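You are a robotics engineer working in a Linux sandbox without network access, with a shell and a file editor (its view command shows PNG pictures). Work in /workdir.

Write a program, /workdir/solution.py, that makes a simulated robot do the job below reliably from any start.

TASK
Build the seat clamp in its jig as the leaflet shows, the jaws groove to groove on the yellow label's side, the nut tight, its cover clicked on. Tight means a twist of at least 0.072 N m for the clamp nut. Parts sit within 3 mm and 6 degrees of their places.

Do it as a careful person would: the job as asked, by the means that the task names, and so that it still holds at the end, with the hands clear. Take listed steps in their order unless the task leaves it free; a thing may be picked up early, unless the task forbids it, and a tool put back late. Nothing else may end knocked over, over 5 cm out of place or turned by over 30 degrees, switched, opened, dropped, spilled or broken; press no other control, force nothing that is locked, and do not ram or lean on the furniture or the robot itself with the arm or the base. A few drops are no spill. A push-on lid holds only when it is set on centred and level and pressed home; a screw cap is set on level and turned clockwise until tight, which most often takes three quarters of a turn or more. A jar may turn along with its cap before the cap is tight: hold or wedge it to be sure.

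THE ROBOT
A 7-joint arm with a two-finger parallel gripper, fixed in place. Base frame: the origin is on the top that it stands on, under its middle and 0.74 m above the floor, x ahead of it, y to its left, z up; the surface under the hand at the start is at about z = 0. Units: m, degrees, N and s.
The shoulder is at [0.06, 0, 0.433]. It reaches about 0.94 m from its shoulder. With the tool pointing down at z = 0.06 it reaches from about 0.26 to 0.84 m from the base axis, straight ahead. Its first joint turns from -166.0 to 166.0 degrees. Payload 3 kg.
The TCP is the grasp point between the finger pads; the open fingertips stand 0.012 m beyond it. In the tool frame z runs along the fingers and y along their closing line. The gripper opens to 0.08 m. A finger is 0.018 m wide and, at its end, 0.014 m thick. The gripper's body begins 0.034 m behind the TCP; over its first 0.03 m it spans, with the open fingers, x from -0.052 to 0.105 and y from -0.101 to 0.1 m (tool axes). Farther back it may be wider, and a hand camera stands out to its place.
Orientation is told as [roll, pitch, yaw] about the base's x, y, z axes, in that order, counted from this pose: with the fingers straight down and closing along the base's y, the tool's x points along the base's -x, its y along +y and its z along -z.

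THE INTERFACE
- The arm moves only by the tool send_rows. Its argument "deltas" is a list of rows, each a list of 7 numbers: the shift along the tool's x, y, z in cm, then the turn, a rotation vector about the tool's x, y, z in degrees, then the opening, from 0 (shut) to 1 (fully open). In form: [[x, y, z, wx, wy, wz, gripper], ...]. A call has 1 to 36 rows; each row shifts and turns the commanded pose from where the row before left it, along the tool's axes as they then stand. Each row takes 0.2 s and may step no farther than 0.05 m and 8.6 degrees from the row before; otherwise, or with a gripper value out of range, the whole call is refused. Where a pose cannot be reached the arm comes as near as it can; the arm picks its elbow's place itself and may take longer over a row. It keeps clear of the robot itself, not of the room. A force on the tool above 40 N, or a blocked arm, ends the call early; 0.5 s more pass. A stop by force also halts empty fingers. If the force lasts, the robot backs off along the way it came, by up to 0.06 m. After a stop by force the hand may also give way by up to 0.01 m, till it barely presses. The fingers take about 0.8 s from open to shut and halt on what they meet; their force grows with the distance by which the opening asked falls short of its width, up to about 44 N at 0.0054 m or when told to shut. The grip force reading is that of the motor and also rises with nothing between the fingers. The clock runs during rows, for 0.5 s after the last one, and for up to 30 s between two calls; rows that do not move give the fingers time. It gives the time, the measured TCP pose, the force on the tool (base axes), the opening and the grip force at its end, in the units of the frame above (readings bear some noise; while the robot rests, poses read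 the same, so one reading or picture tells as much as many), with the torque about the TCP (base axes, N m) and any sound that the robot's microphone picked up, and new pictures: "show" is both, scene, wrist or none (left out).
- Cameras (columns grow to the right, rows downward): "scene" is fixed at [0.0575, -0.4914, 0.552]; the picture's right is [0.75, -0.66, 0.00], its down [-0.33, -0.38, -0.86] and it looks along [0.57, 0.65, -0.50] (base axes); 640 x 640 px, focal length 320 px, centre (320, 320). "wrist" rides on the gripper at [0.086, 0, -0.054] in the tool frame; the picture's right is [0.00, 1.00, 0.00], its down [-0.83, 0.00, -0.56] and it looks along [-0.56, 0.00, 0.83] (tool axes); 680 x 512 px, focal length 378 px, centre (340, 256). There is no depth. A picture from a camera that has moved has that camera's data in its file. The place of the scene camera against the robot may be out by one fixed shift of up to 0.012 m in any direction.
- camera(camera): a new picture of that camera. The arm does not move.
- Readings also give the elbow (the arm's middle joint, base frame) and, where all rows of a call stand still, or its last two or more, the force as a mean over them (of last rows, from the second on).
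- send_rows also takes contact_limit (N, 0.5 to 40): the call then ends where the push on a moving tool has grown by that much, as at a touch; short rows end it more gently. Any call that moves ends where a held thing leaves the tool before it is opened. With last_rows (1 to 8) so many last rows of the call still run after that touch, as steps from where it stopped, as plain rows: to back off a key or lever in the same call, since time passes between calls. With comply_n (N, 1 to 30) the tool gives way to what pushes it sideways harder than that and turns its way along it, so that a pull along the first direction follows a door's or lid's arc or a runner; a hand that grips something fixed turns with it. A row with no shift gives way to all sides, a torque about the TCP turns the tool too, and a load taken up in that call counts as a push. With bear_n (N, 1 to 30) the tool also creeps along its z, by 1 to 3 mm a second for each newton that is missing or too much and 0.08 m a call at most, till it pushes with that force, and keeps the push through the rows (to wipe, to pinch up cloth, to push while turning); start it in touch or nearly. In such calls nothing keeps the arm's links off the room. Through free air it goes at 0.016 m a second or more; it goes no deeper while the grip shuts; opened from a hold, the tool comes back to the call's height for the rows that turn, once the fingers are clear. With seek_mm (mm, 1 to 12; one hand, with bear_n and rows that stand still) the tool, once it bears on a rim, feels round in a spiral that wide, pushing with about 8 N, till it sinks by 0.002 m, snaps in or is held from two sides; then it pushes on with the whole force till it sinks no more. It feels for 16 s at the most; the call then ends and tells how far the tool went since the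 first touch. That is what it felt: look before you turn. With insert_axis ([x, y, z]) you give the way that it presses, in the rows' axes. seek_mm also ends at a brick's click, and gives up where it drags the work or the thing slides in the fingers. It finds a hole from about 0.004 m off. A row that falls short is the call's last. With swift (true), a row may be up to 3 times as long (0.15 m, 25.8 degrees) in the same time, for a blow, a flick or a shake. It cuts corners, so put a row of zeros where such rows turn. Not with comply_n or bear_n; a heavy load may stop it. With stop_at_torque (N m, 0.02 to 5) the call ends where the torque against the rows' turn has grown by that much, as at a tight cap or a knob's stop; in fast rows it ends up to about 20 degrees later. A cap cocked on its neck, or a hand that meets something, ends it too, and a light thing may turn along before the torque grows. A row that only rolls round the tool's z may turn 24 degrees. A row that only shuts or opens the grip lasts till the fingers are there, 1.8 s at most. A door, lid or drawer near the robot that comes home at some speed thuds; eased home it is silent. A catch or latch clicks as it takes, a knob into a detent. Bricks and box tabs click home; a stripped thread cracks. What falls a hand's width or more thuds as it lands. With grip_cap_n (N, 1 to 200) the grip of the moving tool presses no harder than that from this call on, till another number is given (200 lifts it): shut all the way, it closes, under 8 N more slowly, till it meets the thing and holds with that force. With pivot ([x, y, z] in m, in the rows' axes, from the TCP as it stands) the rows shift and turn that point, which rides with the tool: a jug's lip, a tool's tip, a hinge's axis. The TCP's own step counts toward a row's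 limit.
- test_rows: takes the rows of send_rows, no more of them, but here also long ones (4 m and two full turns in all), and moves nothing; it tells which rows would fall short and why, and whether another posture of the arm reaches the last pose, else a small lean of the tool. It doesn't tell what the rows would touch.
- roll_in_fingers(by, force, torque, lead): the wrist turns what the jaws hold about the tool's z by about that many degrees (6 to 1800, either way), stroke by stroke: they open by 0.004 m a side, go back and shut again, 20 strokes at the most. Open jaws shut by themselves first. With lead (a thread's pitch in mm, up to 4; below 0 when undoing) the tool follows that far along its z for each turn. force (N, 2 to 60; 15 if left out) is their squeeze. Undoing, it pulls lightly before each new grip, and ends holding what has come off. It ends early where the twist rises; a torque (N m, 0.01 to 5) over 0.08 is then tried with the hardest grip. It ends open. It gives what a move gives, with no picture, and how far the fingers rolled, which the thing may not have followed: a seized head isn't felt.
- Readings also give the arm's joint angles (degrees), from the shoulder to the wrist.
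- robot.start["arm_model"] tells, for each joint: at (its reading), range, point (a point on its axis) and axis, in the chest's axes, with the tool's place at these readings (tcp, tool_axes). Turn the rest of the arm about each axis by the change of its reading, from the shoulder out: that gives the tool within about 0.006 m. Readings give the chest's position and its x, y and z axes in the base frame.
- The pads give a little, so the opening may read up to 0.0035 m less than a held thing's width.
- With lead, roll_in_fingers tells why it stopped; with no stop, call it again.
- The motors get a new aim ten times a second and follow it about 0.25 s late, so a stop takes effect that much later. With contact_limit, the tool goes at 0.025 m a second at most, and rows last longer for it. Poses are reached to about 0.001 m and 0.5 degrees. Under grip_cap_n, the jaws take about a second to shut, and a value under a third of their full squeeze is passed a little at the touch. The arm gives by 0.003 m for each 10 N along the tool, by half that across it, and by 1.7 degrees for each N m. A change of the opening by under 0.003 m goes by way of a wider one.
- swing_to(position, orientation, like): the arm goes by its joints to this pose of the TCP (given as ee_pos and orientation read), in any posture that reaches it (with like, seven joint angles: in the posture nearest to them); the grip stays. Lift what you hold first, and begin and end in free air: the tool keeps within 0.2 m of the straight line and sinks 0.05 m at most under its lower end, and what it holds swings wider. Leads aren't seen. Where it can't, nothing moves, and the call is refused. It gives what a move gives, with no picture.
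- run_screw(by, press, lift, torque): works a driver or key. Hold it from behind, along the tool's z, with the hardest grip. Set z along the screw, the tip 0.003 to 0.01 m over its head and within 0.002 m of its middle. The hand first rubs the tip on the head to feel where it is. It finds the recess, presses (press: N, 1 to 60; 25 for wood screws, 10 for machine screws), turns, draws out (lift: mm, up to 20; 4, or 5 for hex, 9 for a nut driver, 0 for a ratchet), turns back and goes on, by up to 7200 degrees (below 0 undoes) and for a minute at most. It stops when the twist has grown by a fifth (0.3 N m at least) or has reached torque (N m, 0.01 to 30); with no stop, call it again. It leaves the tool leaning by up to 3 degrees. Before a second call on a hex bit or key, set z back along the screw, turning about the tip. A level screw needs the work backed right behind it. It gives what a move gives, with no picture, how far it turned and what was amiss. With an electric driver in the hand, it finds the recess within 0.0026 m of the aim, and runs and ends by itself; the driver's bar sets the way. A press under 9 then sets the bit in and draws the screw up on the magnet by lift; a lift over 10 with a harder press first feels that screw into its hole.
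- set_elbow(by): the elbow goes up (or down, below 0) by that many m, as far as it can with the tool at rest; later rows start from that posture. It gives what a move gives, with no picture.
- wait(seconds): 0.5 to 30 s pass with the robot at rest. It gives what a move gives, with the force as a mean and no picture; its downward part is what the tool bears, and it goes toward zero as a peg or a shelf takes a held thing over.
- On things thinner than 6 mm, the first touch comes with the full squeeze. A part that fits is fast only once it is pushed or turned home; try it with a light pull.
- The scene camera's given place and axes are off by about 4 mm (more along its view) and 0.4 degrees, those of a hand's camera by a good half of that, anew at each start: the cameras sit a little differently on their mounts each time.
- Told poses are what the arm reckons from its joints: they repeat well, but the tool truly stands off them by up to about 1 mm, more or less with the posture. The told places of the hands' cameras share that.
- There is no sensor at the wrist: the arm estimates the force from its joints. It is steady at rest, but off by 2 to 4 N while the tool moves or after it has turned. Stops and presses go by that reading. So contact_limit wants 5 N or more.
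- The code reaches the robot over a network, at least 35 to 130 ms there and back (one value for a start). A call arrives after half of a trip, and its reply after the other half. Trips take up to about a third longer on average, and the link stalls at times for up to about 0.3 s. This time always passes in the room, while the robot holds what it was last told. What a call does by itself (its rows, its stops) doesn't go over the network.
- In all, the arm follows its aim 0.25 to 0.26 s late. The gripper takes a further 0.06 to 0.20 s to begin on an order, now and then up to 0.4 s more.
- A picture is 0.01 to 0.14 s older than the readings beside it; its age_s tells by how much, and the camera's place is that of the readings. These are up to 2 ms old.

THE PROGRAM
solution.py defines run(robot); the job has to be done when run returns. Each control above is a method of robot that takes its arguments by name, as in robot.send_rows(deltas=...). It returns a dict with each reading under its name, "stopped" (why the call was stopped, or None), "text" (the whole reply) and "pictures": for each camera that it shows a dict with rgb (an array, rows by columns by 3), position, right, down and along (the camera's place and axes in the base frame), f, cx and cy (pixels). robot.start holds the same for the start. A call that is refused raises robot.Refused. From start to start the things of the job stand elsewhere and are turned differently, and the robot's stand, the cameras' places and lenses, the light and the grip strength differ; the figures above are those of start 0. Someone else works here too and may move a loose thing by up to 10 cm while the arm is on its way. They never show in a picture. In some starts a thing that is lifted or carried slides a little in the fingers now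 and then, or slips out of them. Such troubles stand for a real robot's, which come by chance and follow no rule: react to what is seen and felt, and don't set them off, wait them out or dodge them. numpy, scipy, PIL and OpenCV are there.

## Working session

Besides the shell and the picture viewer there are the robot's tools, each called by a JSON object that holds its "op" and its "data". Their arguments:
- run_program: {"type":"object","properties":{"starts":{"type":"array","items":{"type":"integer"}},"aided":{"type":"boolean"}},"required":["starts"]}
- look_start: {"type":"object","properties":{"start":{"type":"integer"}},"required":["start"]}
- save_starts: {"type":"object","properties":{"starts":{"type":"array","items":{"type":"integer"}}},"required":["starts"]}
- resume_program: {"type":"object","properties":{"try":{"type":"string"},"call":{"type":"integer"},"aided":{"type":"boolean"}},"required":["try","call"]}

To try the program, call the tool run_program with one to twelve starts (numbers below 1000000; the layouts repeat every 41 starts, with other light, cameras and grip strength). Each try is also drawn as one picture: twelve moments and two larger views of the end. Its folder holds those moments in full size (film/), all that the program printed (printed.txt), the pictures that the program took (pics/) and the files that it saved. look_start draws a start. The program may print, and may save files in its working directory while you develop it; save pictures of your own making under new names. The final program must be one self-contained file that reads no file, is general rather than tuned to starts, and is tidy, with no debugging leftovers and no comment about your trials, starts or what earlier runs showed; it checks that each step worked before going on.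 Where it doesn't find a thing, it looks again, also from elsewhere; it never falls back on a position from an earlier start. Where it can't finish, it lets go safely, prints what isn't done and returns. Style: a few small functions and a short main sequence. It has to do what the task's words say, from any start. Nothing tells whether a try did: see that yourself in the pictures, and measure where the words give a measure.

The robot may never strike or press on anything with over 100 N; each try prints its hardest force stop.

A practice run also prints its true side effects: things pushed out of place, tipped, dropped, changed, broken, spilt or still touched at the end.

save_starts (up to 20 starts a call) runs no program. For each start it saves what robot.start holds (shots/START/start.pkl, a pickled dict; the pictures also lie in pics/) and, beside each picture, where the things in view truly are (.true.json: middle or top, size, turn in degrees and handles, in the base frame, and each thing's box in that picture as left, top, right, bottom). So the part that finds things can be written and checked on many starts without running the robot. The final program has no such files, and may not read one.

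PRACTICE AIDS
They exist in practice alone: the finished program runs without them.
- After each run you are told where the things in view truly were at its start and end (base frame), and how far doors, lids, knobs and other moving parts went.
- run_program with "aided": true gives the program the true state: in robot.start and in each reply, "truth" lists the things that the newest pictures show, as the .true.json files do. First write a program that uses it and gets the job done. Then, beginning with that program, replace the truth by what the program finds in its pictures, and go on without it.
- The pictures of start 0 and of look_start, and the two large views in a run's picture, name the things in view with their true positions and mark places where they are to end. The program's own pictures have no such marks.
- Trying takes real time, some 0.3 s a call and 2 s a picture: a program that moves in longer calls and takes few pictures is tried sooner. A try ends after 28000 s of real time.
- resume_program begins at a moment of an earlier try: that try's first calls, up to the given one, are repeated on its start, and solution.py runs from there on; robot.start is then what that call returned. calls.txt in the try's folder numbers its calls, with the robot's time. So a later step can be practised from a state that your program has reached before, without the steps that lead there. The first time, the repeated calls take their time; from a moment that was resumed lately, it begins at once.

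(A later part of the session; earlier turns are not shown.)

```bash
cd /workdir/dev; cat src/60_bench*
```

```text
# ---------------------------------------------------------------- where things are

BENCH_CORNER = np.array([-540, -460])  # of the maps of the bench, which have 1 mm cells in the jig's frame
BENCH = np.stack(np.meshgrid(np.arange(1100), np.arange(860)), -1) + BENCH_CORNER
BODY_BALLS = np.vstack([  # of 10 mm radius, in the tool's frame
    lattice(20, (-12, 12), (-92, 92), (-44, -44)), lattice(23, (-23, 23), (-92, 92), (-85, -62)),  # palm
    lattice(14, (-44, -44), (-7, 7), (-80, -52)), lattice(14, (84, 98), (-7, 7), (-74, -60)),  # camera and its clamp
    lattice(40, (-40, 40), (-80, 80), (-120, -120)), lattice(50, (-50, 50), (-50, 50), (-250, -200)),  # wrist
])
FINGER_POINTS = np.vstack([  # from the middle of a pad's face outwards
    lattice(4.5, (-9, 9), (0, 14), (12, 12)), lattice(7, (-9, 9), (0, 14), (4, 4)),
    lattice(9, (-9, 9), (0, 18), (-5, -5)), lattice(11, (-11, 11), (4, 26), (-26, -15)),
])
ON_TABLE = ((-20, -200, 0), (-120, -200, 0), (80, -200, 0))
ON_EDGE = ((-65, -90, BOARD_TOP), (65, -90, BOARD_TOP))  # of the board, where the hand can lean farther
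SURVEYS = (((0, -10), (-170, -40), (170, -40)), ((-170, 70), (170, 70), (170, -170), (-170, -170)))


def bench_values(image, points):
    """A map's values under points in the jig's frame."""
    cells = np.rint(points[..., :2] - BENCH_CORNER).astype(int)
    return image[cells[..., 1].clip(0, image.shape[0] - 1), cells[..., 0].clip(0, image.shape[1] - 1)]


class Relief:
    """The heights of what stands on the bench, to keep the hand clear of it."""

    def __init__(self, heights, jig):
        self.from_base = inv(jig)
        self.for_fingers = np.dstack([widened(heights, 1), widened(heights, 3)])
        self.for_body = np.dstack([widened(heights, 12), widened(heights, 18)]) + 10

    def gaps(self, tools, points, heights):
        """How far the lowest of the points is above what is near to it, and above what is a little farther."""
        points = apply((self.from_base @ tools).astype("f4"), points.astype("f4"))
        return (points[..., 2:] - bench_values(heights, points)).min(-2).T

    def crowding(self, tools, widths, openings):
        """A cost that grows as the hand comes near to something; infinite where it would meet it."""
        shut, wide = (np.broadcast_to(gap, len(tools))[:, None, None] * (0, 0.5, 0) for gap in (widths, openings))
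        finger = np.concatenate([FINGER_POINTS[:20] + shut, FINGER_POINTS + wide], axis=1)
        fingers = self.gaps(tools, np.concatenate([finger, finger * (1, -1, 1)], axis=1), self.for_fingers)
        body = self.gaps(tools, BODY_BALLS, self.for_body)
        cost = (fingers[1] < -0.8) + np.clip((8 - body[1]) / 3, 0, 2)
        return np.where((fingers[0] > -0.8) & (body[0] > 2.5), cost, np.inf)


class Bench:
    """Finds the jig and the parts with the hand's camera, and keeps track of them."""

    def __init__(self, arm, parts):
        self.arm, self.parts = arm, parts
        self.jig = self.clutter = None

    def sight_jig(self, position):
        self.arm.swing(position)
        fits = ranked(fit_jig(self.arm.look()))
        if not fits or fits[0][0] < JIG_MATCH:
            raise Trouble("the jig isn't in this view")
        self.jig = shift(*fits[0][1][:2, 3]) @ turn("z", yaw_of(fits[0][1]))

    def find_jig(self):
        """Looks round from high up till the jig is in sight, and measures it."""
        for way in np.clip(bearing_of(self.arm.tool) + np.array([0, 40, -40, 20, -20, 75, -75]), -150, 150):
            with suppress(Trouble):
                self.sight_jig(apply(shift(SHOULDER[0]) @ turn("z", way), (340, 0, 340))[0])
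                over_label = upright_at(apply(self.jig, (0, -30, 250))[0])
                self.sight_jig(apply(over_label, (70, 0, 0))[0])
                self.calibrate()
                return
        raise Missing("the jig is nowhere in sight")

    def go_home(self):
        """Brings the hand over the jig, and the elbow, which wanders with use, clear of the shelf above the leaflet."""
        home, (x, y, _) = apply(self.jig, (0, 0, 170))[0], apply(inv(self.jig), SHOULDER)[0]
        lean = float(np.sign(x) * np.clip((y + 130) / 4.5, 0, 28))
        self.arm.travel(upright_at(home))
        if abs(self.arm.state["joint angles"][2] + lean) > 10:
            self.arm.swing(home, lean)

    def overhead(self, x, y):
        """The tool pose in which the camera looks straight down on a place in the jig's frame."""
        return self.jig @ tool_pose((x, y + 40, 280), 90, 34)

    def calibrate(self):
        """Measures the jig's pose and the camera's place on the hand, from views of the jig from several sides."""
        views, tools, marks = [], [], JigMarks.edges(None, 5)[0]
        for pose in [self.overhead(0, 0)] + [self.jig @ tool_pose((0, 0, LOOK_HEIGHT), yaw) for yaw in (270, 180, 90)]:
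            self.arm.travel(pose)
            views.append(self.arm.look())
            tools.append(self.arm.tool)

        def misses(change):
            result = [change / (3, 3, 3, 0.3, 0.3, 0.3, 20, 20, 1, 0.1, 0.1, 5)]
            for view, tool, pixels in zip(views, tools, seen):
                view.camera = tool @ nudged(self.arm.mount, change[:6])
                result.append(0.3 * (view.pixels(apply(nudged(self.jig, change[6:]), marks)) - pixels).ravel())
            return np.concatenate(result)

        change = np.zeros(12)
        for spread in (14, 4, 4):
            offsets, seen = lattice(2, (-spread, spread), (-spread, spread), (-spread / 2, spread / 2)), []
            for view in views:
                guess = slide(JigMarks, [view], nudged(self.jig, change[6:]), offsets)[1]
                seen.append(view.pixels(apply(refine(JigMarks, [view], guess, (5, 5, 5, 0.5, 0.5, 2))[1], marks)))
            change = least_squares(misses, change, loss="soft_l1").x
        jig = nudged(self.jig, change[6:])
        if misses(change).std() > 0.4 or match(JigMarks, views, jig)[0] < 1.2 * JIG_MATCH:
            raise Trouble("the views of the jig disagree")
        self.arm.mount, self.jig = nudged(self.arm.mount, change[:6]), jig

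    @cached_property
    def fixed_heights(self):
        """The board with what is fixed to it, the leaflet that leans behind it, and the robot's stand."""
        x, y = BENCH.transpose(2, 0, 1)
        heights = np.where(y > 228, np.minimum((y - 210) * 1.73, 270), 0)
        for middle_x, middle_y, half_x, half_y, top in FIXTURES:
            heights[(abs(x - middle_x) <= half_x) & (abs(y - middle_y) <= half_y)] = top
        base_x, base_y = (BENCH @ self.jig[:2, :2].T + self.jig[:2, 3]).transpose(2, 0, 1)
        heights[(base_x < 148) & (base_y > -130) & (base_y < 232)] = 102
        return heights.astype("f4")

    def heights(self, without):
        heights = self.fixed_heights.copy()
        for part in self.others(without):
            skin = apply(inv(self.jig) @ part.pose, part.kind.solid.skin)
            column, row = np.rint(skin[:, :2] - BENCH_CORNER).astype(int).clip(0, np.array(heights.shape[::-1]) - 1).T
            np.maximum.at(heights, (row, column), skin[:, 2])
        return heights

    def relief(self, without=None):
        return Relief(self.heights(without), self.jig)

    def others(self, part):
        return [other for other in self.parts if other is not part and other.pose is not None]

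    def room(self, part, point):
        """How far a point is from the other loose parts, up to what the hand needs."""
        return min([130] + [length(other.middle - point) for other in self.others(part) if not self.seated(other)])

    def survey(self, places):
        """Maps of the bench, seen from above these places: how much stands out there, is blue, and is red."""
        floor = np.where(abs(self.fixed_heights - 30) < 20, BOARD_TOP, 0)
        points = apply(self.jig, np.dstack([BENCH, np.where(self.fixed_heights == JIG_TOP, JIG_TOP, floor) + 6]))
        total = np.zeros((*floor.shape, 4), "f4")
        self.go_home()
        self.arm.grip(OPEN)
        for pose in (self.overhead(*place) for place in places):
            if self.arm.reaches(pose):
                self.arm.travel(pose)
                view = self.arm.look()
                total += sample(striking(view), view.pixels(points))
        return total[..., :3] / np.maximum(total[..., 3:], 1) * (widened(self.fixed_heights, 2) < 60)[..., None]

    def take_stock(self):
        """Notes how the bench looks before the work, and finds the parts that have no peg."""
        for part in self.parts:
            part.pose = None if part.peg is None else self.jig @ part.peg
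        maps = self.survey(SURVEYS[0])
        self.clutter = widened(maps[..., CONTRAST], 2)
        for part in self.parts:
            if part.pose is None:
                self.try_spots(part, maps[..., part.kind.colour], self.jig[:3, 3])

    def look_at(self, point):
        """Two close views of a point from different sides."""
        arm, views, above = self.arm, [], (*point[:2], LOOK_HEIGHT)
        ways = np.array(list(product(range(0, 360, 30), (0, 50, -40), (0, 60, -60))))
        tools = np.array([tool_pose(above, yaw_of(self.jig) + yaw) @ shift(x, y) for yaw, x, y in ways])
        costs = strain(tools) + self.relief().crowding(tools, OPEN, OPEN) + length(ways[:, 1:]) / 25
        arm.grip(OPEN)
        while len(views) < 2 and np.isfinite(costs).any():
            choice = np.argmin(costs + abs(wrist_of(tools) - wrist_of(arm.aim)) / 100 + abs(wrist_of(tools) - 50) / 120)
            if arm.reaches(tools[choice]):
                arm.travel(tools[choice])
                views.append(arm.look())
                costs[length((tools @ arm.mount - views[-1].camera)[:, :3, 3]) < 70] = np.inf
            costs[choice] = np.inf
        return views

    def accept(self, part, fits, margin=0.0):
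        """Takes the best good fit for the part's pose, unless it floats, is sunk in the bench or is another part."""
        support = widened(self.heights(part), 3)
        for _, pose in ranked(fit for fit in fits if fit[0] >= part.kind.least_match + margin):
            middle, skin = apply(pose, part.kind.solid.middle)[0], apply(inv(self.jig) @ pose, part.kind.solid.skin)
            floating = (skin[:, 2] - bench_values(support, skin)).min() > 5
            sunk = min(bench_values(self.fixed_heights, skin).min(), BOARD_TOP) - skin[:, 2].min()
            in_stack = length(middle[:2] - self.jig[:2, 3]) < 12 and middle[2] < part.seat[2, 3] - part.travel - 2.5
            if not (floating or sunk > 3.5 or in_stack or self.room(part, middle) < 7):
                part.pose = part.kind.upright(shift(z=max(sunk, 0)) @ pose)
                return True
        return False

    def fit_around(self, part, views, spot):
        ground = bench_values(self.heights(part), apply(inv(self.jig), spot) + lattice(4, (-12, 12), (-12, 12), (0, 0)))
        return fit_lying(part.kind, views, spot, (ground.min(), min(np.percentile(ground, 85), ground.min() + 24)))

    def try_spots(self, part, marks, near):
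        """Looks closely at the most marked places on a map of the bench till the part is found, and gives the fits."""
        marks = blurred(marks, 0.4 * part.kind.solid.size)
        rows, columns = np.nonzero((marks == widened(marks, 12)) & (marks > 0.06))
        spots = apply(self.jig, np.c_[BENCH[rows, columns], np.zeros(len(rows))])
        fits = []
        for spot in spots[np.argsort(-marks[rows, columns] / (400 + length(spots - near)))[:4]]:
            views = self.look_at(spot)
            fits += self.fit_around(part, views, spot) if views else []
            if self.accept(part, fits):
                break
        return fits

    def search(self, part):
        """Looks over the whole bench for a part, first where something has changed."""
        part.pose, near, fits = None, self.arm.tool[:3, 3], []
        standing = self.heights(part)
        known = widened(((standing > BOARD_TOP) & (standing != JIG_TOP)).astype("f4"), 5)
        for clutter, places in product((self.clutter, 0), SURVEYS):
            marks = self.survey(places)[..., part.kind.colour]
            if part.kind.colour == CONTRAST:
                marks = np.maximum(marks - clutter - known, 0)
            fits += self.try_spots(part, marks, near)
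            if part.pose is not None:
                return
        if not self.accept(part, fits, -0.04):
            raise Missing(f"the {part.name} is nowhere in sight")

    def find(self, part):
        """Measures a part's pose: where it was last, along the bolt if it went onto that, or else anywhere."""
        views = [] if part.pose is None else self.look_at(part.middle)
        if views:
            place = (inv(self.jig) @ part.pose)[:3, 3]
            span = (-1 - part.travel, max(4, BOLT_TIP + 4 - place[2])) if length(place[:2]) < 4 else (-2, 2)
            fits = list(fit_near(part.kind, views, part.pose, *span))
            if self.accept(part, fits, 0.09):
                return
            fits += [fit_leaning(part.kind.solid, views, fits[0][1]), *self.fit_around(part, views, part.middle)]
            if self.accept(part, fits):
                return
        self.search(part)

    def misfit(self, part):
        """How the part is shifted and turned from its seat."""
        errors = np.array([difference(self.jig @ part.seat, part.pose @ same) for same in part.kind.alike])
        error = errors[length(errors[:, 3:]).argmin()]
        return error * (1, 1, 1, 1, 1, not part.kind.is_round)

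    def seated(self, part):
        error = self.misfit(part)
        if part.snaps and self.arm.heard_snap:
            return length(error[:3]) < 8
        slant = 10 if part.kind.is_round else 5
        return length(error[:2]) < 2.6 and -2.2 - part.travel < error[2] < 2.2 and length(error[3:]) < slant

    def free_spot(self, part, places):
        """A level frame at the first of the places that is well away from the loose parts."""
        return max((self.jig @ shift(*place) for place in places), key=lambda spot: self.room(part, spot[:3, 3]))
```

```bash
cd /workdir/dev; cat src/70_work*
```

```text
# ---------------------------------------------------------------- choosing a grasp

REGRASP = 6  # cost of setting a part down on its way
TRIES = 14  # moves for one part
NUT_TORQUE, THREAD_PITCH = 0.13, 1.25


def grasp_costs(bench, relief, grasps, pose):
    """What each grasp costs with the part at this pose."""
    tools, costs = pose @ grasps.pose, np.full(len(grasps), np.inf)
    usable = (tools[:, 2, 2] < -0.4) & (abs(tools[:, 2, 1]) < 0.55)
    askew, tools, grasps = abs(tools[usable, 2, 1]), levelled(tools[usable]), grasps[usable]
    off_label = 0.25 * (1 + tools[:, :3, 0] @ bench.jig[:3, 1])
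    costs[usable] = 5 * askew + off_label + strain(tools) + relief.crowding(tools, grasps.width, grasps.opening)
    return costs


def leeway(part):
    """From how far above its seat a part may be let go, because the bolt or the pocket guides it from there."""
    return 4 if part.entry == JIG_TOP else max(0, BOLT_TIP - 3 - part.kind.heights(part.seat)[1])


def fitting_moves(bench, relief, part):
    """Grasps, end poses at the seat or at stops for a new grasp, and what each pair costs till the part is seated."""
    kind, grasps = part.kind, part.kind.grasps
    seats = [shift(z=leeway(part)) @ bench.jig @ part.seat @ same for same in kind.alike]
    stops = [bench.free_spot(part, places) @ turn("z", yaw) @ rest
             for places, yaw, rest in product((ON_TABLE, ON_EDGE), range(0, 360, 90), kind.rests[:3])]
    costs = fitting = np.where(grasps.for_fitting, [grasp_costs(bench, relief, grasps, end) for end in seats], np.inf)
    stopping = np.array([grasp_costs(bench, relief, grasps, end) for end in stops])
    for _ in range(3):
        onward = REGRASP + (stopping + grasps.cost + costs.min(0)).min(1)
        costs = np.vstack([fitting, stopping + onward[:, None]])
    return grasps, seats + stops, costs


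def clearing_moves(bench, relief, part):
    """Likewise, for makeshift grasps across the part as it happens to lie, which only carry it into the open."""
    pinches = []
    for frame in (inv(part.pose) @ turn("z", yaw) for yaw in range(0, 180, 12)):
        skin = apply(inv(frame), part.kind.solid.skin)
        one, other = (skin[abs(skin[:, 1] - y) < 0.7].mean(0) for y in (skin[:, 1].min(), skin[:, 1].max()))
        x, width, z = other - one
        if width < OPEN - 15:
            pinches.append(Pinch(frame @ shift(*(one + other) / 2), width, 10 * radius(x, z) / width))
    grasps = grasps_at(pinches, [(x, z, abs(x) / 6 + z / 8) for x, z in product((0, 7.5, -7.5), (6, 11))])
    rest = part.kind.laid_down(shift(*-part.middle) @ part.pose)
    stops = [bench.free_spot(part, ON_TABLE) @ turn("z", yaw) @ rest for yaw in range(0, 360, 90)]
    return grasps, stops, np.array([grasp_costs(bench, relief, grasps, end) for end in stops])


def plan(bench, part):
    """The grasp and the end pose for a part's next move."""
    relief = bench.relief(part)
    for moves in (fitting_moves, clearing_moves):
        grasps, ends, putting = moves(bench, relief, part)
        picking = grasp_costs(bench, relief, grasps, part.pose) + grasps.cost
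        for failed in part.failed_grips:
            picking += 1.5 * similar(part.pose @ grasps.pose, failed)
        for _ in range(60):
            end, choice = np.unravel_index((picking + putting).argmin(), putting.shape)
            if np.isinf(picking[choice] + putting[end, choice]):
                break
            grasp = grasps[choice]
            first, second = levelled(part.pose @ grasp.pose), levelled(ends[end] @ grasp.pose)
            if bench.arm.reaches(first, second):
                return grasp, ends[end]
            (putting[end] if bench.arm.reaches(first) else picking)[similar(grasps.pose, grasp.pose)] = np.inf
    raise Trouble("no grasp reaches it")


def similar(poses, pose):
    return (length((poses - pose)[:, :3, 3]) < 15) & (abs(poses - pose)[:, :3, :3].max((1, 2)) < 0.15)


# ---------------------------------------------------------------- moving the parts

def close_on(arm, tool, grasp):
    """Lowers the open fingers round a part and shuts them."""
    arm.settle(shift(z=30) @ tool)
    if arm.lower(tool) > 3.5:
        raise Trouble("the fingers met something")
    arm.grip(0)
    if not 0.7 * grasp.width < arm.width < grasp.width + 5:
        arm.grip(grasp.opening)
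        raise Trouble("the fingers missed it")


def pick(bench, part, grasp):
    """Lifts a part, and gives the tool's pose in the part's frame."""
    arm = bench.arm
    part.failed_grips.append(part.pose @ grasp.pose)
    arm.grip(grasp.opening)
    arm.travel(shift(z=30) @ levelled(part.pose @ grasp.pose))
    score, part.pose = refine(part.kind.solid, [arm.look()], part.pose, (0.6, 0.6, 0.3, 1, 1, 2))
    if score < 0.18:
        raise Trouble("it has moved")
    tool = levelled(part.pose @ grasp.pose)
    close_on(arm, tool, grasp)
    part.failed_grips.pop()
    hold = grasp.pose @ shift(*difference(tool, arm.tool)[:3] * (1, 0, 1))
    arm.move(shift(z=15) @ arm.aim, step=5)
    return hold


def check_hold(bench, part, hold):
    """One look over the jig tells how the part sits in the fingers, and just where the jig is from here."""
    view = bench.arm.look()
    if not bench.arm.holding:
        raise Trouble("it slipped out of the fingers")
    score, jig = refine(JigMarks, [view], bench.jig, (0.5, 0.5, 0.02, 0.01, 0.01, 0.3))
    if score > JIG_MATCH:
        bench.jig = jig
    return fit_held(part.kind.solid, view, bench.arm.tool, hold)


def release_height(bench, part, grasp, tool):
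    """How far above this pose the hand has to stop; a little below it, so as to feel the seat, if there is room."""
    raises = np.arange(0, leeway(part) + 2, 0.5)
    tools = np.array([shift(z=up - 1.5) @ tool for up in raises])
    free = np.isfinite(bench.relief(part).crowding(tools, grasp.width, grasp.opening))
    if not free.any():
        raise Trouble("it sits too badly in the fingers")
    return raises[free][0] or -2.5


def ease_on(arm, part, tool, height):
    """Lowers a held part towards its seat, and tells whether it went far enough to be let go."""
    short = height + arm.lower(shift(z=height) @ tool, 2 * TOUCH if part.snaps else TOUCH)
    if part.entry == JIG_TOP and short > leeway(part):
        short -= arm.feel_for_hole()
    if part.snaps and arm.heard_snap:
        arm.move(part.pose @ turn("z", POCKET_PLAY) @ inv(part.pose) @ arm.tool)
        return True
    return short < leeway(part) + 1.8


def insert(bench, part, grasp, hold, seat):
    """Threads a held part onto the bolt, or the bolt into its pocket, as far as the hand can go, and lets go."""
    arm, seat = bench.arm, inv(bench.jig) @ seat
    above = shift(z=part.entry + 6 - part.kind.heights(seat)[0])
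    arm.travel(raised(above @ bench.jig @ seat @ hold))
    part.pose = bench.jig @ seat
    for offset in (0, 0, 1.2, -1.2, 2.4, -2.4):
        hold = check_hold(bench, part, hold)
        arm.move(above @ bench.jig @ seat @ hold, step=10)
        hold = check_hold(bench, part, hold)
        tool = bench.jig @ seat @ hold
        tool = shift(*offset * np.cross(tool[:3, 1], (0, 0, 1))) @ tool
        arm.settle(above @ tool)
        if ease_on(arm, part, tool, release_height(bench, part, grasp, tool)):
            arm.grip(grasp.opening)
            return
        arm.move(shift(z=10) @ above @ tool, step=8)
    raise Trouble("it doesn't go on")


def set_down(bench, part, hold, end, opening):
    """Lowers a held part to the table and lets go."""
    arm, tool = bench.arm, levelled(end @ hold)
    arm.travel(shift(z=30) @ tool)
    arm.lower(shift(z=0.7) @ tool)
    part.pose = end
    arm.grip(opening)


def free_hand(bench, part):
    """Puts what the hand still holds on the table, and lifts the hand clear."""
    arm = bench.arm
    with suppress(Trouble):
        if arm.holding:
            spot = bench.free_spot(part, ON_TABLE)
            arm.travel(spot @ tool_pose((0, 0, 90), 90, np.clip(pitch_of(arm.aim), -25, 45)))
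            part.pose = spot @ part.kind.rests[0]
            arm.lower(shift(z=-76) @ arm.aim)
    with suppress(Trouble):
        arm.grip(arm.opening or min(arm.width + 10, OPEN))
        arm.rise()


def install(bench, part):
    """Brings a part to its seat from wherever it lies, and goes on till the camera shows it there."""
    for _ in range(TRIES):
        try:
            bench.go_home()
            bench.find(part)
            if bench.seated(part):
                return
            grasp, end = plan(bench, part)
            hold = pick(bench, part, grasp)
            if length((end - bench.jig)[:2, 3]) < 1:
                insert(bench, part, grasp, hold, shift(z=-leeway(part)) @ end)
            else:
                set_down(bench, part, hold, end, grasp.opening)
        except Trouble as trouble:
            print(f"{part.name}: {trouble}; trying again")
            free_hand(bench, part)
    raise Trouble(f"the {part.name} would not go into its place")


def turn_nut(arm, nut):
    """Gives the nut a few turns, and tells whether it came tight."""
    tools = np.array([tool_pose(nut.middle + (0, 0, 10.3), yaw_of(nut.pose) + yaw) for yaw in range(30, 390, 60)])
    tool = tools[abs(wrist_of(tools)).argmin()]
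    arm.grip(26)
    arm.travel(raised(tool))
    arm.settle(shift(z=12) @ tool)
    arm.lower(tool)
    return arm.screw(900, NUT_TORQUE, THREAD_PITCH)


def tighten(bench, nut):
    """Screws the nut down till it is tight and the camera shows it on the washer."""
    for _ in range(7):
        tight = False
        with suppress(Trouble):
            tight = turn_nut(bench.arm, nut)
        install(bench, nut)
        if tight and bench.misfit(nut)[2] < 1.5 - nut.travel:
            return
    raise Trouble("the nut would not tighten")


def press_home(bench, cover):
    """Presses on the cover with the fingertips, unless it has clicked on already."""
    arm = bench.arm
    for force in (20, 32):
        if not arm.heard_snap:
            tool = tool_pose(cover.middle + (0, 0, 12), bearing_of(cover.pose))
            arm.grip(3)
            arm.travel(shift(z=20) @ tool)
            arm.lower(tool, force)
            arm.rise()
    if not arm.heard_snap:
        raise Trouble("the cover did not click")


def run(robot):
    bench = Bench(Arm(robot), clamp_parts())
    left = list(bench.parts)
    try:
        bench.find_jig()
        bench.take_stock()
        for part in bench.parts:
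            install(bench, part)
            if part.travel:
                tighten(bench, part)
            if part.snaps:
                press_home(bench, part)
            left.remove(part)
        with suppress(Trouble):
            bench.arm.travel(bench.overhead(0, 0))
    except (Trouble, Missing, robot.Refused) as trouble:
        print(f"Not done: {', '.join(part.name for part in left)} ({trouble})")
        free_hand(bench, left[0])
```

```bash
cd /workdir/dev; cat src/30_parts* src/40_vision*
```

```text
# ---------------------------------------------------------------- the parts and the work board

BOARD_TOP, JIG_TOP, BOLT_TIP = 12, 34, 98
NUT_TRAVEL = 7.6
POCKET_PLAY = 2.5  # the nut drags the bolt and the jaws clockwise by this angle; the cover turns them back
FIXTURES = [  # middle, half sizes and top, in the jig's frame
    (0, 40, 280, 150, BOARD_TOP),
    (0, 10, 60, 20, 23), (0, 10, 20, 60, 23),  # cleats
    (0, 10, 50, 50, JIG_TOP), (0, 29, 14, 7, 54),  # jig and cradle
    (-150, 100, 13, 13, 23), (-120, 39, 8, 5, 21),  # bolt stand and band rest
    *((x, y, half, half, top) for x in (-190, -120, 120, 190) for y in (-70, 10)
      for half, top in ((7, 24), (3, 29))),  # pegs and their pins
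]
CONTRAST, BLUE, RED = range(3)
PAD_SPOTS = ((0, 3, 0), (0, 7, 0.4), (0, 11, 1), (6.5, 9.5, 1.4), (-6.5, 9.5, 1.4))  # tool x, tool z, cost


@dataclass
class Pinch:
    """Two opposite places on a part: the closing line is the y axis of the frame."""
    frame: np.ndarray
    width: float
    cost: float = 0.0
    for_fitting: bool = True


def grasps_at(pinches, pad_spots):
    """Tool poses in a part's frame for each pinch, lean and spot on the pads, with a wide and a narrow opening."""
    ways = [(turn("ZY", (side, pitch)) @ shift(-x, 0, -z), cost)
            for side, pitch, (x, z, cost) in product((0, 180), range(0, 360, 5), pad_spots)]
    return np.rec.fromrecords([
        (pinch.frame @ way, pinch.width, pinch.width + room, pinch.cost + cost + cramp, pinch.for_fitting)
        for pinch, (way, cost), (room, cramp) in product(pinches, ways, ((15, 0), (6, 0.8)))
    ], dtype=[("pose", float, (4, 4)), ("width", float), ("opening", float), ("cost", float), ("for_fitting", bool)])


class Kind:
    """A sort of part: its shape, the turns that leave it the same, how it lies, and how it can be held."""

    def __init__(self, shape, pinches, rests, least_match, spin=360, reversible=False, colour=CONTRAST, pads=PAD_SPOTS):
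        self.solid, self.least_match, self.colour = Solid(shape), least_match, colour
        self.is_round, self.reversible = spin < 90, reversible
        flips = (0, 180) if reversible else (0,)
        self.alike = [turn("zy", angles) for angles in product(range(0, 360, spin), flips)]
        self.rests = [self.laid_down(turn("xy", angles) @ shift(*-self.solid.middle)) for angles in rests]
        self.grasps = grasps_at(pinches, pads)

    def laid_down(self, pose):
        return shift(z=-self.heights(pose)[0]) @ pose

    def upright(self, pose):
        """Of the poses that look the same, the one with z up or x down and, for a round part on its side, y level."""
        if self.reversible and pose[2, 2] < pose[2, 0]:
            pose = pose @ turn("y", 180)
        if self.is_round and abs(pose[2, 2]) < 0.9:
            pose = pose @ turn("z", angle_of(pose[2, 0], pose[2, 1]))
        return pose

    def heights(self, pose):
        z = apply(pose, self.solid.skin)[:, 2]
        return z.min(), z.max()


@dataclass(eq=False)
class Part:
    name: str
    kind: Kind
    seat: np.ndarray  # where it is put, in the jig's frame
    peg: np.ndarray = None  # its holder on the board, where it is looked for first
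    entry: float = BOLT_TIP  # the height of what it goes onto or into
    travel: float = 0.0  # how far it is screwed down from its seat
    snaps: bool = False
    pose: np.ndarray = None  # None while its place is unknown
    failed_grips: list = field(default_factory=list)

    @property
    def middle(self):
        return apply(self.pose, self.kind.solid.middle)[0]


def all_round(width, z=0.0, cost=0.0):
    return [Pinch(shift(z=z) @ turn("z", angle), width, cost) for angle in range(0, 180, 30)]


def bolt_kind():
    pinches = [Pinch(shift(z=z) @ turn("z", angle), 8, cost) for z, cost in ((14, 0), (25, 2)) for angle in (0, 90)]
    return Kind(bolt_shape, pinches, rests=[(0, 92), (0, 0)], least_match=0.27, spin=90)


def washer_kind():
    return Kind(washer_shape, all_round(22), rests=[(0, 0)], least_match=0.28, spin=30, reversible=True)


def jaw_kind(shape):
    pinches = [Pinch(shift(y=-3) @ turn("z", 90), 30), Pinch(shift(y=-1.9), 33.7, cost=0.8)]
    return Kind(shape, pinches, rests=[(0, 0), (90, 0), (180, 0), (0, 90), (0, -90)], least_match=0.28)


def band_kind():
    pinches = [Pinch(shift(0, 21, 10) @ turn("z", 90), 22),
               Pinch(shift(0, 15.5, 3) @ turn("x", -12.6), 54.4, cost=1, for_fitting=False),
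               Pinch(shift(y=29.1) @ turn("x", 90), 26.7, for_fitting=False)]
    return Kind(band_shape, pinches, rests=[(5, 0), (0, 90)], least_match=0.3, reversible=True, colour=BLUE,
                pads=PAD_SPOTS[:2])


def nut_kind():
    flats = [Pinch(turn("z", angle), 13) for angle in (30, 90, 150)]
    corners = [Pinch(turn("z", angle), 15, cost=2) for angle in (0, 60, 120)]
    return Kind(nut_shape, flats + corners, rests=[(0, 0), (0, 105), (0, 180)], least_match=0.34, spin=30,
                pads=((0, 10.3, 0), *PAD_SPOTS[3:]))


def cover_kind():
    pinches = all_round(23.4) + all_round(23.4, z=-3, cost=0.5)
    return Kind(cover_shape, pinches, rests=[(0, 0), (0, 90), (0, 180)], least_match=0.33, spin=30, colour=RED)


def clamp_parts():
    """The parts in the leaflet's order."""
    washer, black, silver = washer_kind(), jaw_kind(black_jaw_shape), jaw_kind(silver_jaw_shape)
    over, ahead = turn("y", 180), turn("z", POCKET_PLAY)
    return [
        Part("bolt", bolt_kind(), shift(z=61.2), shift(-150, 100, 49.2), entry=JIG_TOP),
        Part("lower washer", washer, shift(z=35.4), shift(-120, -70, 25.4)),
        Part("lower black jaw", black, shift(z=39.9) @ ahead, shift(-190, -70, 27.9)),
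        Part("lower silver jaw", silver, shift(z=47.4) @ ahead @ over, shift(-190, 10, 28.4) @ over),
        Part("band", band_kind(), shift(z=61.4)),
        Part("upper silver jaw", silver, shift(z=75.4), shift(190, 10, 28.4)),
        Part("upper black jaw", black, shift(z=82.9) @ over, shift(190, -70, 27.9) @ over),
        Part("upper washer", washer, shift(z=87.4), shift(120, -70, 25.4)),
        Part("nut", nut_kind(), shift(z=92.4 + NUT_TRAVEL), shift(120, 10, 28.4), travel=NUT_TRAVEL),
        Part("cover", cover_kind(), shift(z=96.7), snaps=True),
    ]


# ---------------------------------------------------------------- pictures

ROUGH, FINE = 1.6, 0.7  # spacing of the points on a model's edges
JIG_MATCH = 0.36


def edge_tensor(across, down):
    """From slopes in several channels: the doubled edge angle's cosine and sine times the energy, and the energy."""
    xx, xy, yy = (across * across).sum(-1), (across * down).sum(-1), (down * down).sum(-1)
    return np.dstack([xx - yy, 2 * xy, xx + yy])


def doubled(across):
    return np.stack([across[:, 0] ** 2 - across[:, 1] ** 2, 2 * across[:, 0] * across[:, 1]], -1)


def sample(image, pixels):
    """The image's values at rows of pixels; zero outside it."""
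    return cv2.remap(image, pixels.astype("f4"), None, cv2.INTER_LINEAR)


def blurred(image, sigma):
    return cv2.GaussianBlur(image.astype("f4"), (0, 0), sigma)


def widened(image, margin):
    return cv2.dilate(image, cv2.getStructuringElement(cv2.MORPH_ELLIPSE, (2 * margin + 1,) * 2))


class View:
    """A picture and the pose of its camera."""

    def __init__(self, picture, camera):
        self.rgb, self.camera = picture["rgb"], camera
        self.focal, self.centre = picture["f"], np.array([picture["cx"], picture["cy"]]) - 0.5

    def pixels(self, points):
        local = (points - self.camera[:3, 3]) @ self.camera[:3, :3]
        return local[..., :2] / np.maximum(local[..., 2:], 1) * self.focal + self.centre

    def ground(self, pixels, height):
        """Where the pixels' rays meet a level plane."""
        rays = np.c_[(pixels - self.centre) / self.focal, np.ones(len(pixels))] @ self.camera[:3, :3].T
        return self.camera[:3, 3] + rays * (height - self.camera[2, 3]) / np.minimum(rays[:, 2:], -0.01)

    @cached_property
    def tones(self):
        """Logarithms of red, green and blue, whose differences don't change with the light."""
        return np.log(blurred(self.rgb, 1) + 10)

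    @cached_property
    def tensor(self):
        smooth = blurred(self.rgb, 0.7)
        light = blurred(self.rgb.mean(2), 4)[..., None] + 25
        return edge_tensor(*(cv2.Scharr(smooth, -1, *way) / 32 / light for way in ((1, 0), (0, 1))))

    @cached_property
    def faint(self):
        """The energy of an edge that barely stands out from the picture's grain."""
        return 6 * float(np.percentile(self.tensor[::4, ::4, 2], 40)) + 1e-4

    @cached_property
    def directions(self):
        """For each spacing, doubled edge angles as vectors that are nearly of unit length along any clear edge."""
        energy = self.tensor[..., 2] + 1e-9
        sharp = 1 - cv2.morphologyEx(energy, cv2.MORPH_OPEN, np.ones((7, 7))) / energy
        fine = self.tensor[..., :2] * (sharp ** 2 / (cv2.dilate(energy, np.ones((3, 3))) + self.faint))[..., None]
        return {FINE: fine, ROUGH: blurred(fine, 2.2)}

    def outline(self, solid, pose, spacing):
        """The solid's edges here: their points in its own frame, and their normals in the picture."""
        points, directions = solid.edges((inv(pose) @ self.camera)[:3, 3], spacing)
        along = unit(self.pixels(apply(pose, points + directions)) - self.pixels(apply(pose, points)))
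        return points, along[:, ::-1] * (1, -1)

    def nearest_edges(self, pixels, across, reach):
        """How far along each normal the picture has an edge, and how clear that edge is."""
        steps = np.arange(-reach, reach + 1.0)
        tensor = sample(self.tensor, pixels + steps[:, None, None] * across)
        energy = np.maximum((tensor[..., :2] * doubled(across)).sum(-1), 0)
        before, here, after = np.sqrt([energy[:-2], energy[1:-1], energy[2:]])
        clarity = (here >= before) * (here > after) * here / (here + 2 * np.sqrt(self.faint))
        peak = np.argmax(clarity / (1 + (steps[1:-1, None] / reach) ** 2), axis=0), np.arange(len(pixels))
        between = (after - before)[peak] / (2 * (2 * here - before - after)[peak].clip(1e-6))
        return steps[1:-1][peak[0]] + between.clip(-0.5, 0.5), clarity[peak]


def striking(view):
    """Per pixel, from 0 to 1: stands out from its surroundings, is blue, is red, and isn't hidden by a finger."""
    around = np.log(cv2.medianBlur(view.rgb, 61).astype("f4") + 10)
    red, green, blue = view.tones.transpose(2, 0, 1)
    change = view.tones - around
    contrast = abs(change.mean(2)) + 3 * length(change - change.mean(2, keepdims=True))
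    rows, columns = np.indices(red.shape)
    clear = (rows < 345) | (abs(columns - view.centre[0]) < 115)
    marks = np.dstack([(contrast - 0.15) / 0.2, (blue - red - 0.3) / 0.2, (red - green - 0.5) / 0.2, clear])
    return (marks.clip(0, 1) * clear[..., None]).astype("f4")


def match(solid, views, pose, offsets=np.zeros((1, 3)), spacing=FINE):
    """For each shift of the pose, how well the views show the solid's edges there: 0 by chance, about 1 at best."""
    scores = np.zeros(len(offsets))
    for view in views:
        points, across = view.outline(solid, pose, spacing)
        found = sample(view.directions[spacing], view.pixels(apply(pose, points) + offsets[:, None]))
        count = (9 * solid.size / spacing + len(points)) / 2
        scores += found.reshape(len(offsets), -1) @ doubled(across).ravel() / count
    return scores / len(views)


def ranked(fits):
    """Pairs of a match and a pose, the best first."""
    return sorted(fits, key=lambda fit: -fit[0])


def slide(solid, views, pose, offsets):
    """The best rough fit among shifts of the pose."""
    scores = match(solid, views, pose, offsets, ROUGH)
    return scores.max(), shift(*offsets[scores.argmax()]) @ pose


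def fit_leaning(solid, views, pose):
    """A fit found by tipping the solid step by step; it counts for less, since parts seldom lean."""
    offsets = lattice(1, *[(-4, 4)] * 3)
    fit = slide(solid, views, pose, offsets)
    for angle, step in ((26, 2), (14, 1.2), (14, 1.2), (7, 1)):
        tips = [shift(*solid.middle) @ turn(*way) @ shift(*-solid.middle) for way in product("xyz", (-angle, angle))]
        fit = ranked([fit] + [slide(solid, views, fit[1] @ each, offsets * step) for each in tips])[0]
    score, pose = refine(solid, views, fit[1], (3, 3, 3, 10, 10, 10))
    return score - 0.05, pose


def refine(solid, views, pose, freedom, axes=np.eye(3), prior=None):
    """Pulls the solid's edges onto those in the views; freedom tells how far it may be from the prior pose."""
    prior = pose if prior is None else prior
    for reach in (6, 4, 3, 3):
        strayed = (difference(prior, pose).reshape(2, 3) @ prior[:3, :3].T @ axes).ravel()
        slopes, misses = [np.diag(1 / np.array(freedom))], [-strayed / freedom]
        for view in views:
            points, across = view.outline(solid, pose, FINE)
            pixels = view.pixels(apply(pose, points))
            miss, clarity = view.nearest_edges(pixels, across, reach)
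            moved = [view.pixels(apply(nudged(pose, step, axes), points)) - pixels for step in np.eye(6) * 0.1]
            slopes.append((np.array(moved) * across).sum(-1).T / 0.1 * clarity[:, None])
            misses.append(miss * clarity)
        slopes, misses, change = np.vstack(slopes), np.concatenate(misses), np.zeros(6)
        for tolerance in np.geomspace(reach / 2, 0.5, 6):
            weights = 0.4 / np.sqrt(1 + ((misses - slopes @ change) / tolerance) ** 2)
            weights[:6] = 1
            change = np.linalg.lstsq(slopes * weights[:, None], misses * weights, rcond=None)[0]
        pose = nudged(pose, change, axes)
    return match(solid, views, pose)[0], pose


def fit_near(kind, views, pose, low, high):
    """Fits of a part about as it was last known or else upside down, somewhat lower or higher."""
    offsets, spins = lattice(1, (-2, 2), (-2, 2), (low, high)), (0, 20, 40) if kind.is_round else (0,)
    for flip, bonus in ((0, 0.03), (180, 0)):
        rough = ranked(slide(kind.solid, views, pose @ turn("zy", (spin, flip)), offsets) for spin in spins)[0]
        score, fitted = refine(kind.solid, views, rough[1], (1.5, 1.5, 1.5, 3, 3, 6))
        yield score + bonus, fitted


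def fit_lying(kind, views, spot, floors):
    """Fits of a part that lies or leans in any way near a spot, on ground between two heights."""
    solid, spread, fits = kind.solid, 4 + 0.4 * kind.solid.size, []
    offsets = lattice(2, (-spread, spread), (-spread, spread), (floors[0] / 2, floors[1] / 2 + 2)) * (1, 1, 2)
    for rest in kind.rests:
        poses = [shift(*spot[:2]) @ turn("z", yaw) @ rest for yaw in range(0, 360, 18)]
        for _, pose in ranked(slide(solid, views, pose, offsets) for pose in poses)[:2]:
            fits += [refine(solid, views, pose, (3, 3, 3, 0.5, 0.5, 10)), fit_leaning(solid, views, pose)]
    return fits


def fit_held(solid, view, tool, hold):
    """The tool's pose in the frame of the part that it holds, which may have slid or swung since the last look."""
    axes, expected = tool[:3, :3], tool @ inv(hold)
    offsets = lattice(1, (-7, 7), (0, 0), (-5, 4 + 0.6 * solid.size)) @ axes.T
    swings = np.arange(-40, 41, 8)
    rough = [slide(solid, [view], tool @ turn("y", swing) @ inv(hold), offsets) for swing in swings]
    rough = ranked((score * (1 - abs(swing) / 150), pose) for (score, pose), swing in zip(rough, swings))
    moved = ranked(refine(solid, [view], pose, (2, 1, 8, 2, 10, 2), axes, expected) for _, pose in rough[:4])[0]
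    steady = refine(solid, [view], expected, (0.5, 0.5, 0.5, 1, 1, 1), axes)
    score, pose = moved if moved[0] > steady[0] + 0.06 else steady
    if score < 0.22:
        raise Trouble("its place in the fingers is unclear")
    return inv(pose) @ tool


def fit_jig(view):
    """Fits of the jig to each yellow patch that has the label's size."""
    red, green, blue = view.tones.transpose(2, 0, 1)
    yellow = (green - blue > 0.45) & (abs(red - green - 0.1) < 0.2)
    for contour in cv2.findContours(yellow.astype("u1"), cv2.RETR_EXTERNAL, cv2.CHAIN_APPROX_NONE)[0]:
        middle, sides, angle = cv2.minAreaRect(view.ground(contour[:, 0], JIG_TOP)[:, :2].astype("f4"))
        if 48 < max(sides) < 72 and 8 < min(sides) < 22:
            for way in (0, 180):
                guess = shift(*middle) @ turn("z", angle + way + 90 * (sides[1] > sides[0])) @ shift(y=30)
                guess = slide(JigMarks, [view], guess, lattice(2, *[(-6, 6)] * 3))[1]
                yield refine(JigMarks, [view], guess, (5, 5, 5, 0.1, 0.1, 5))
```

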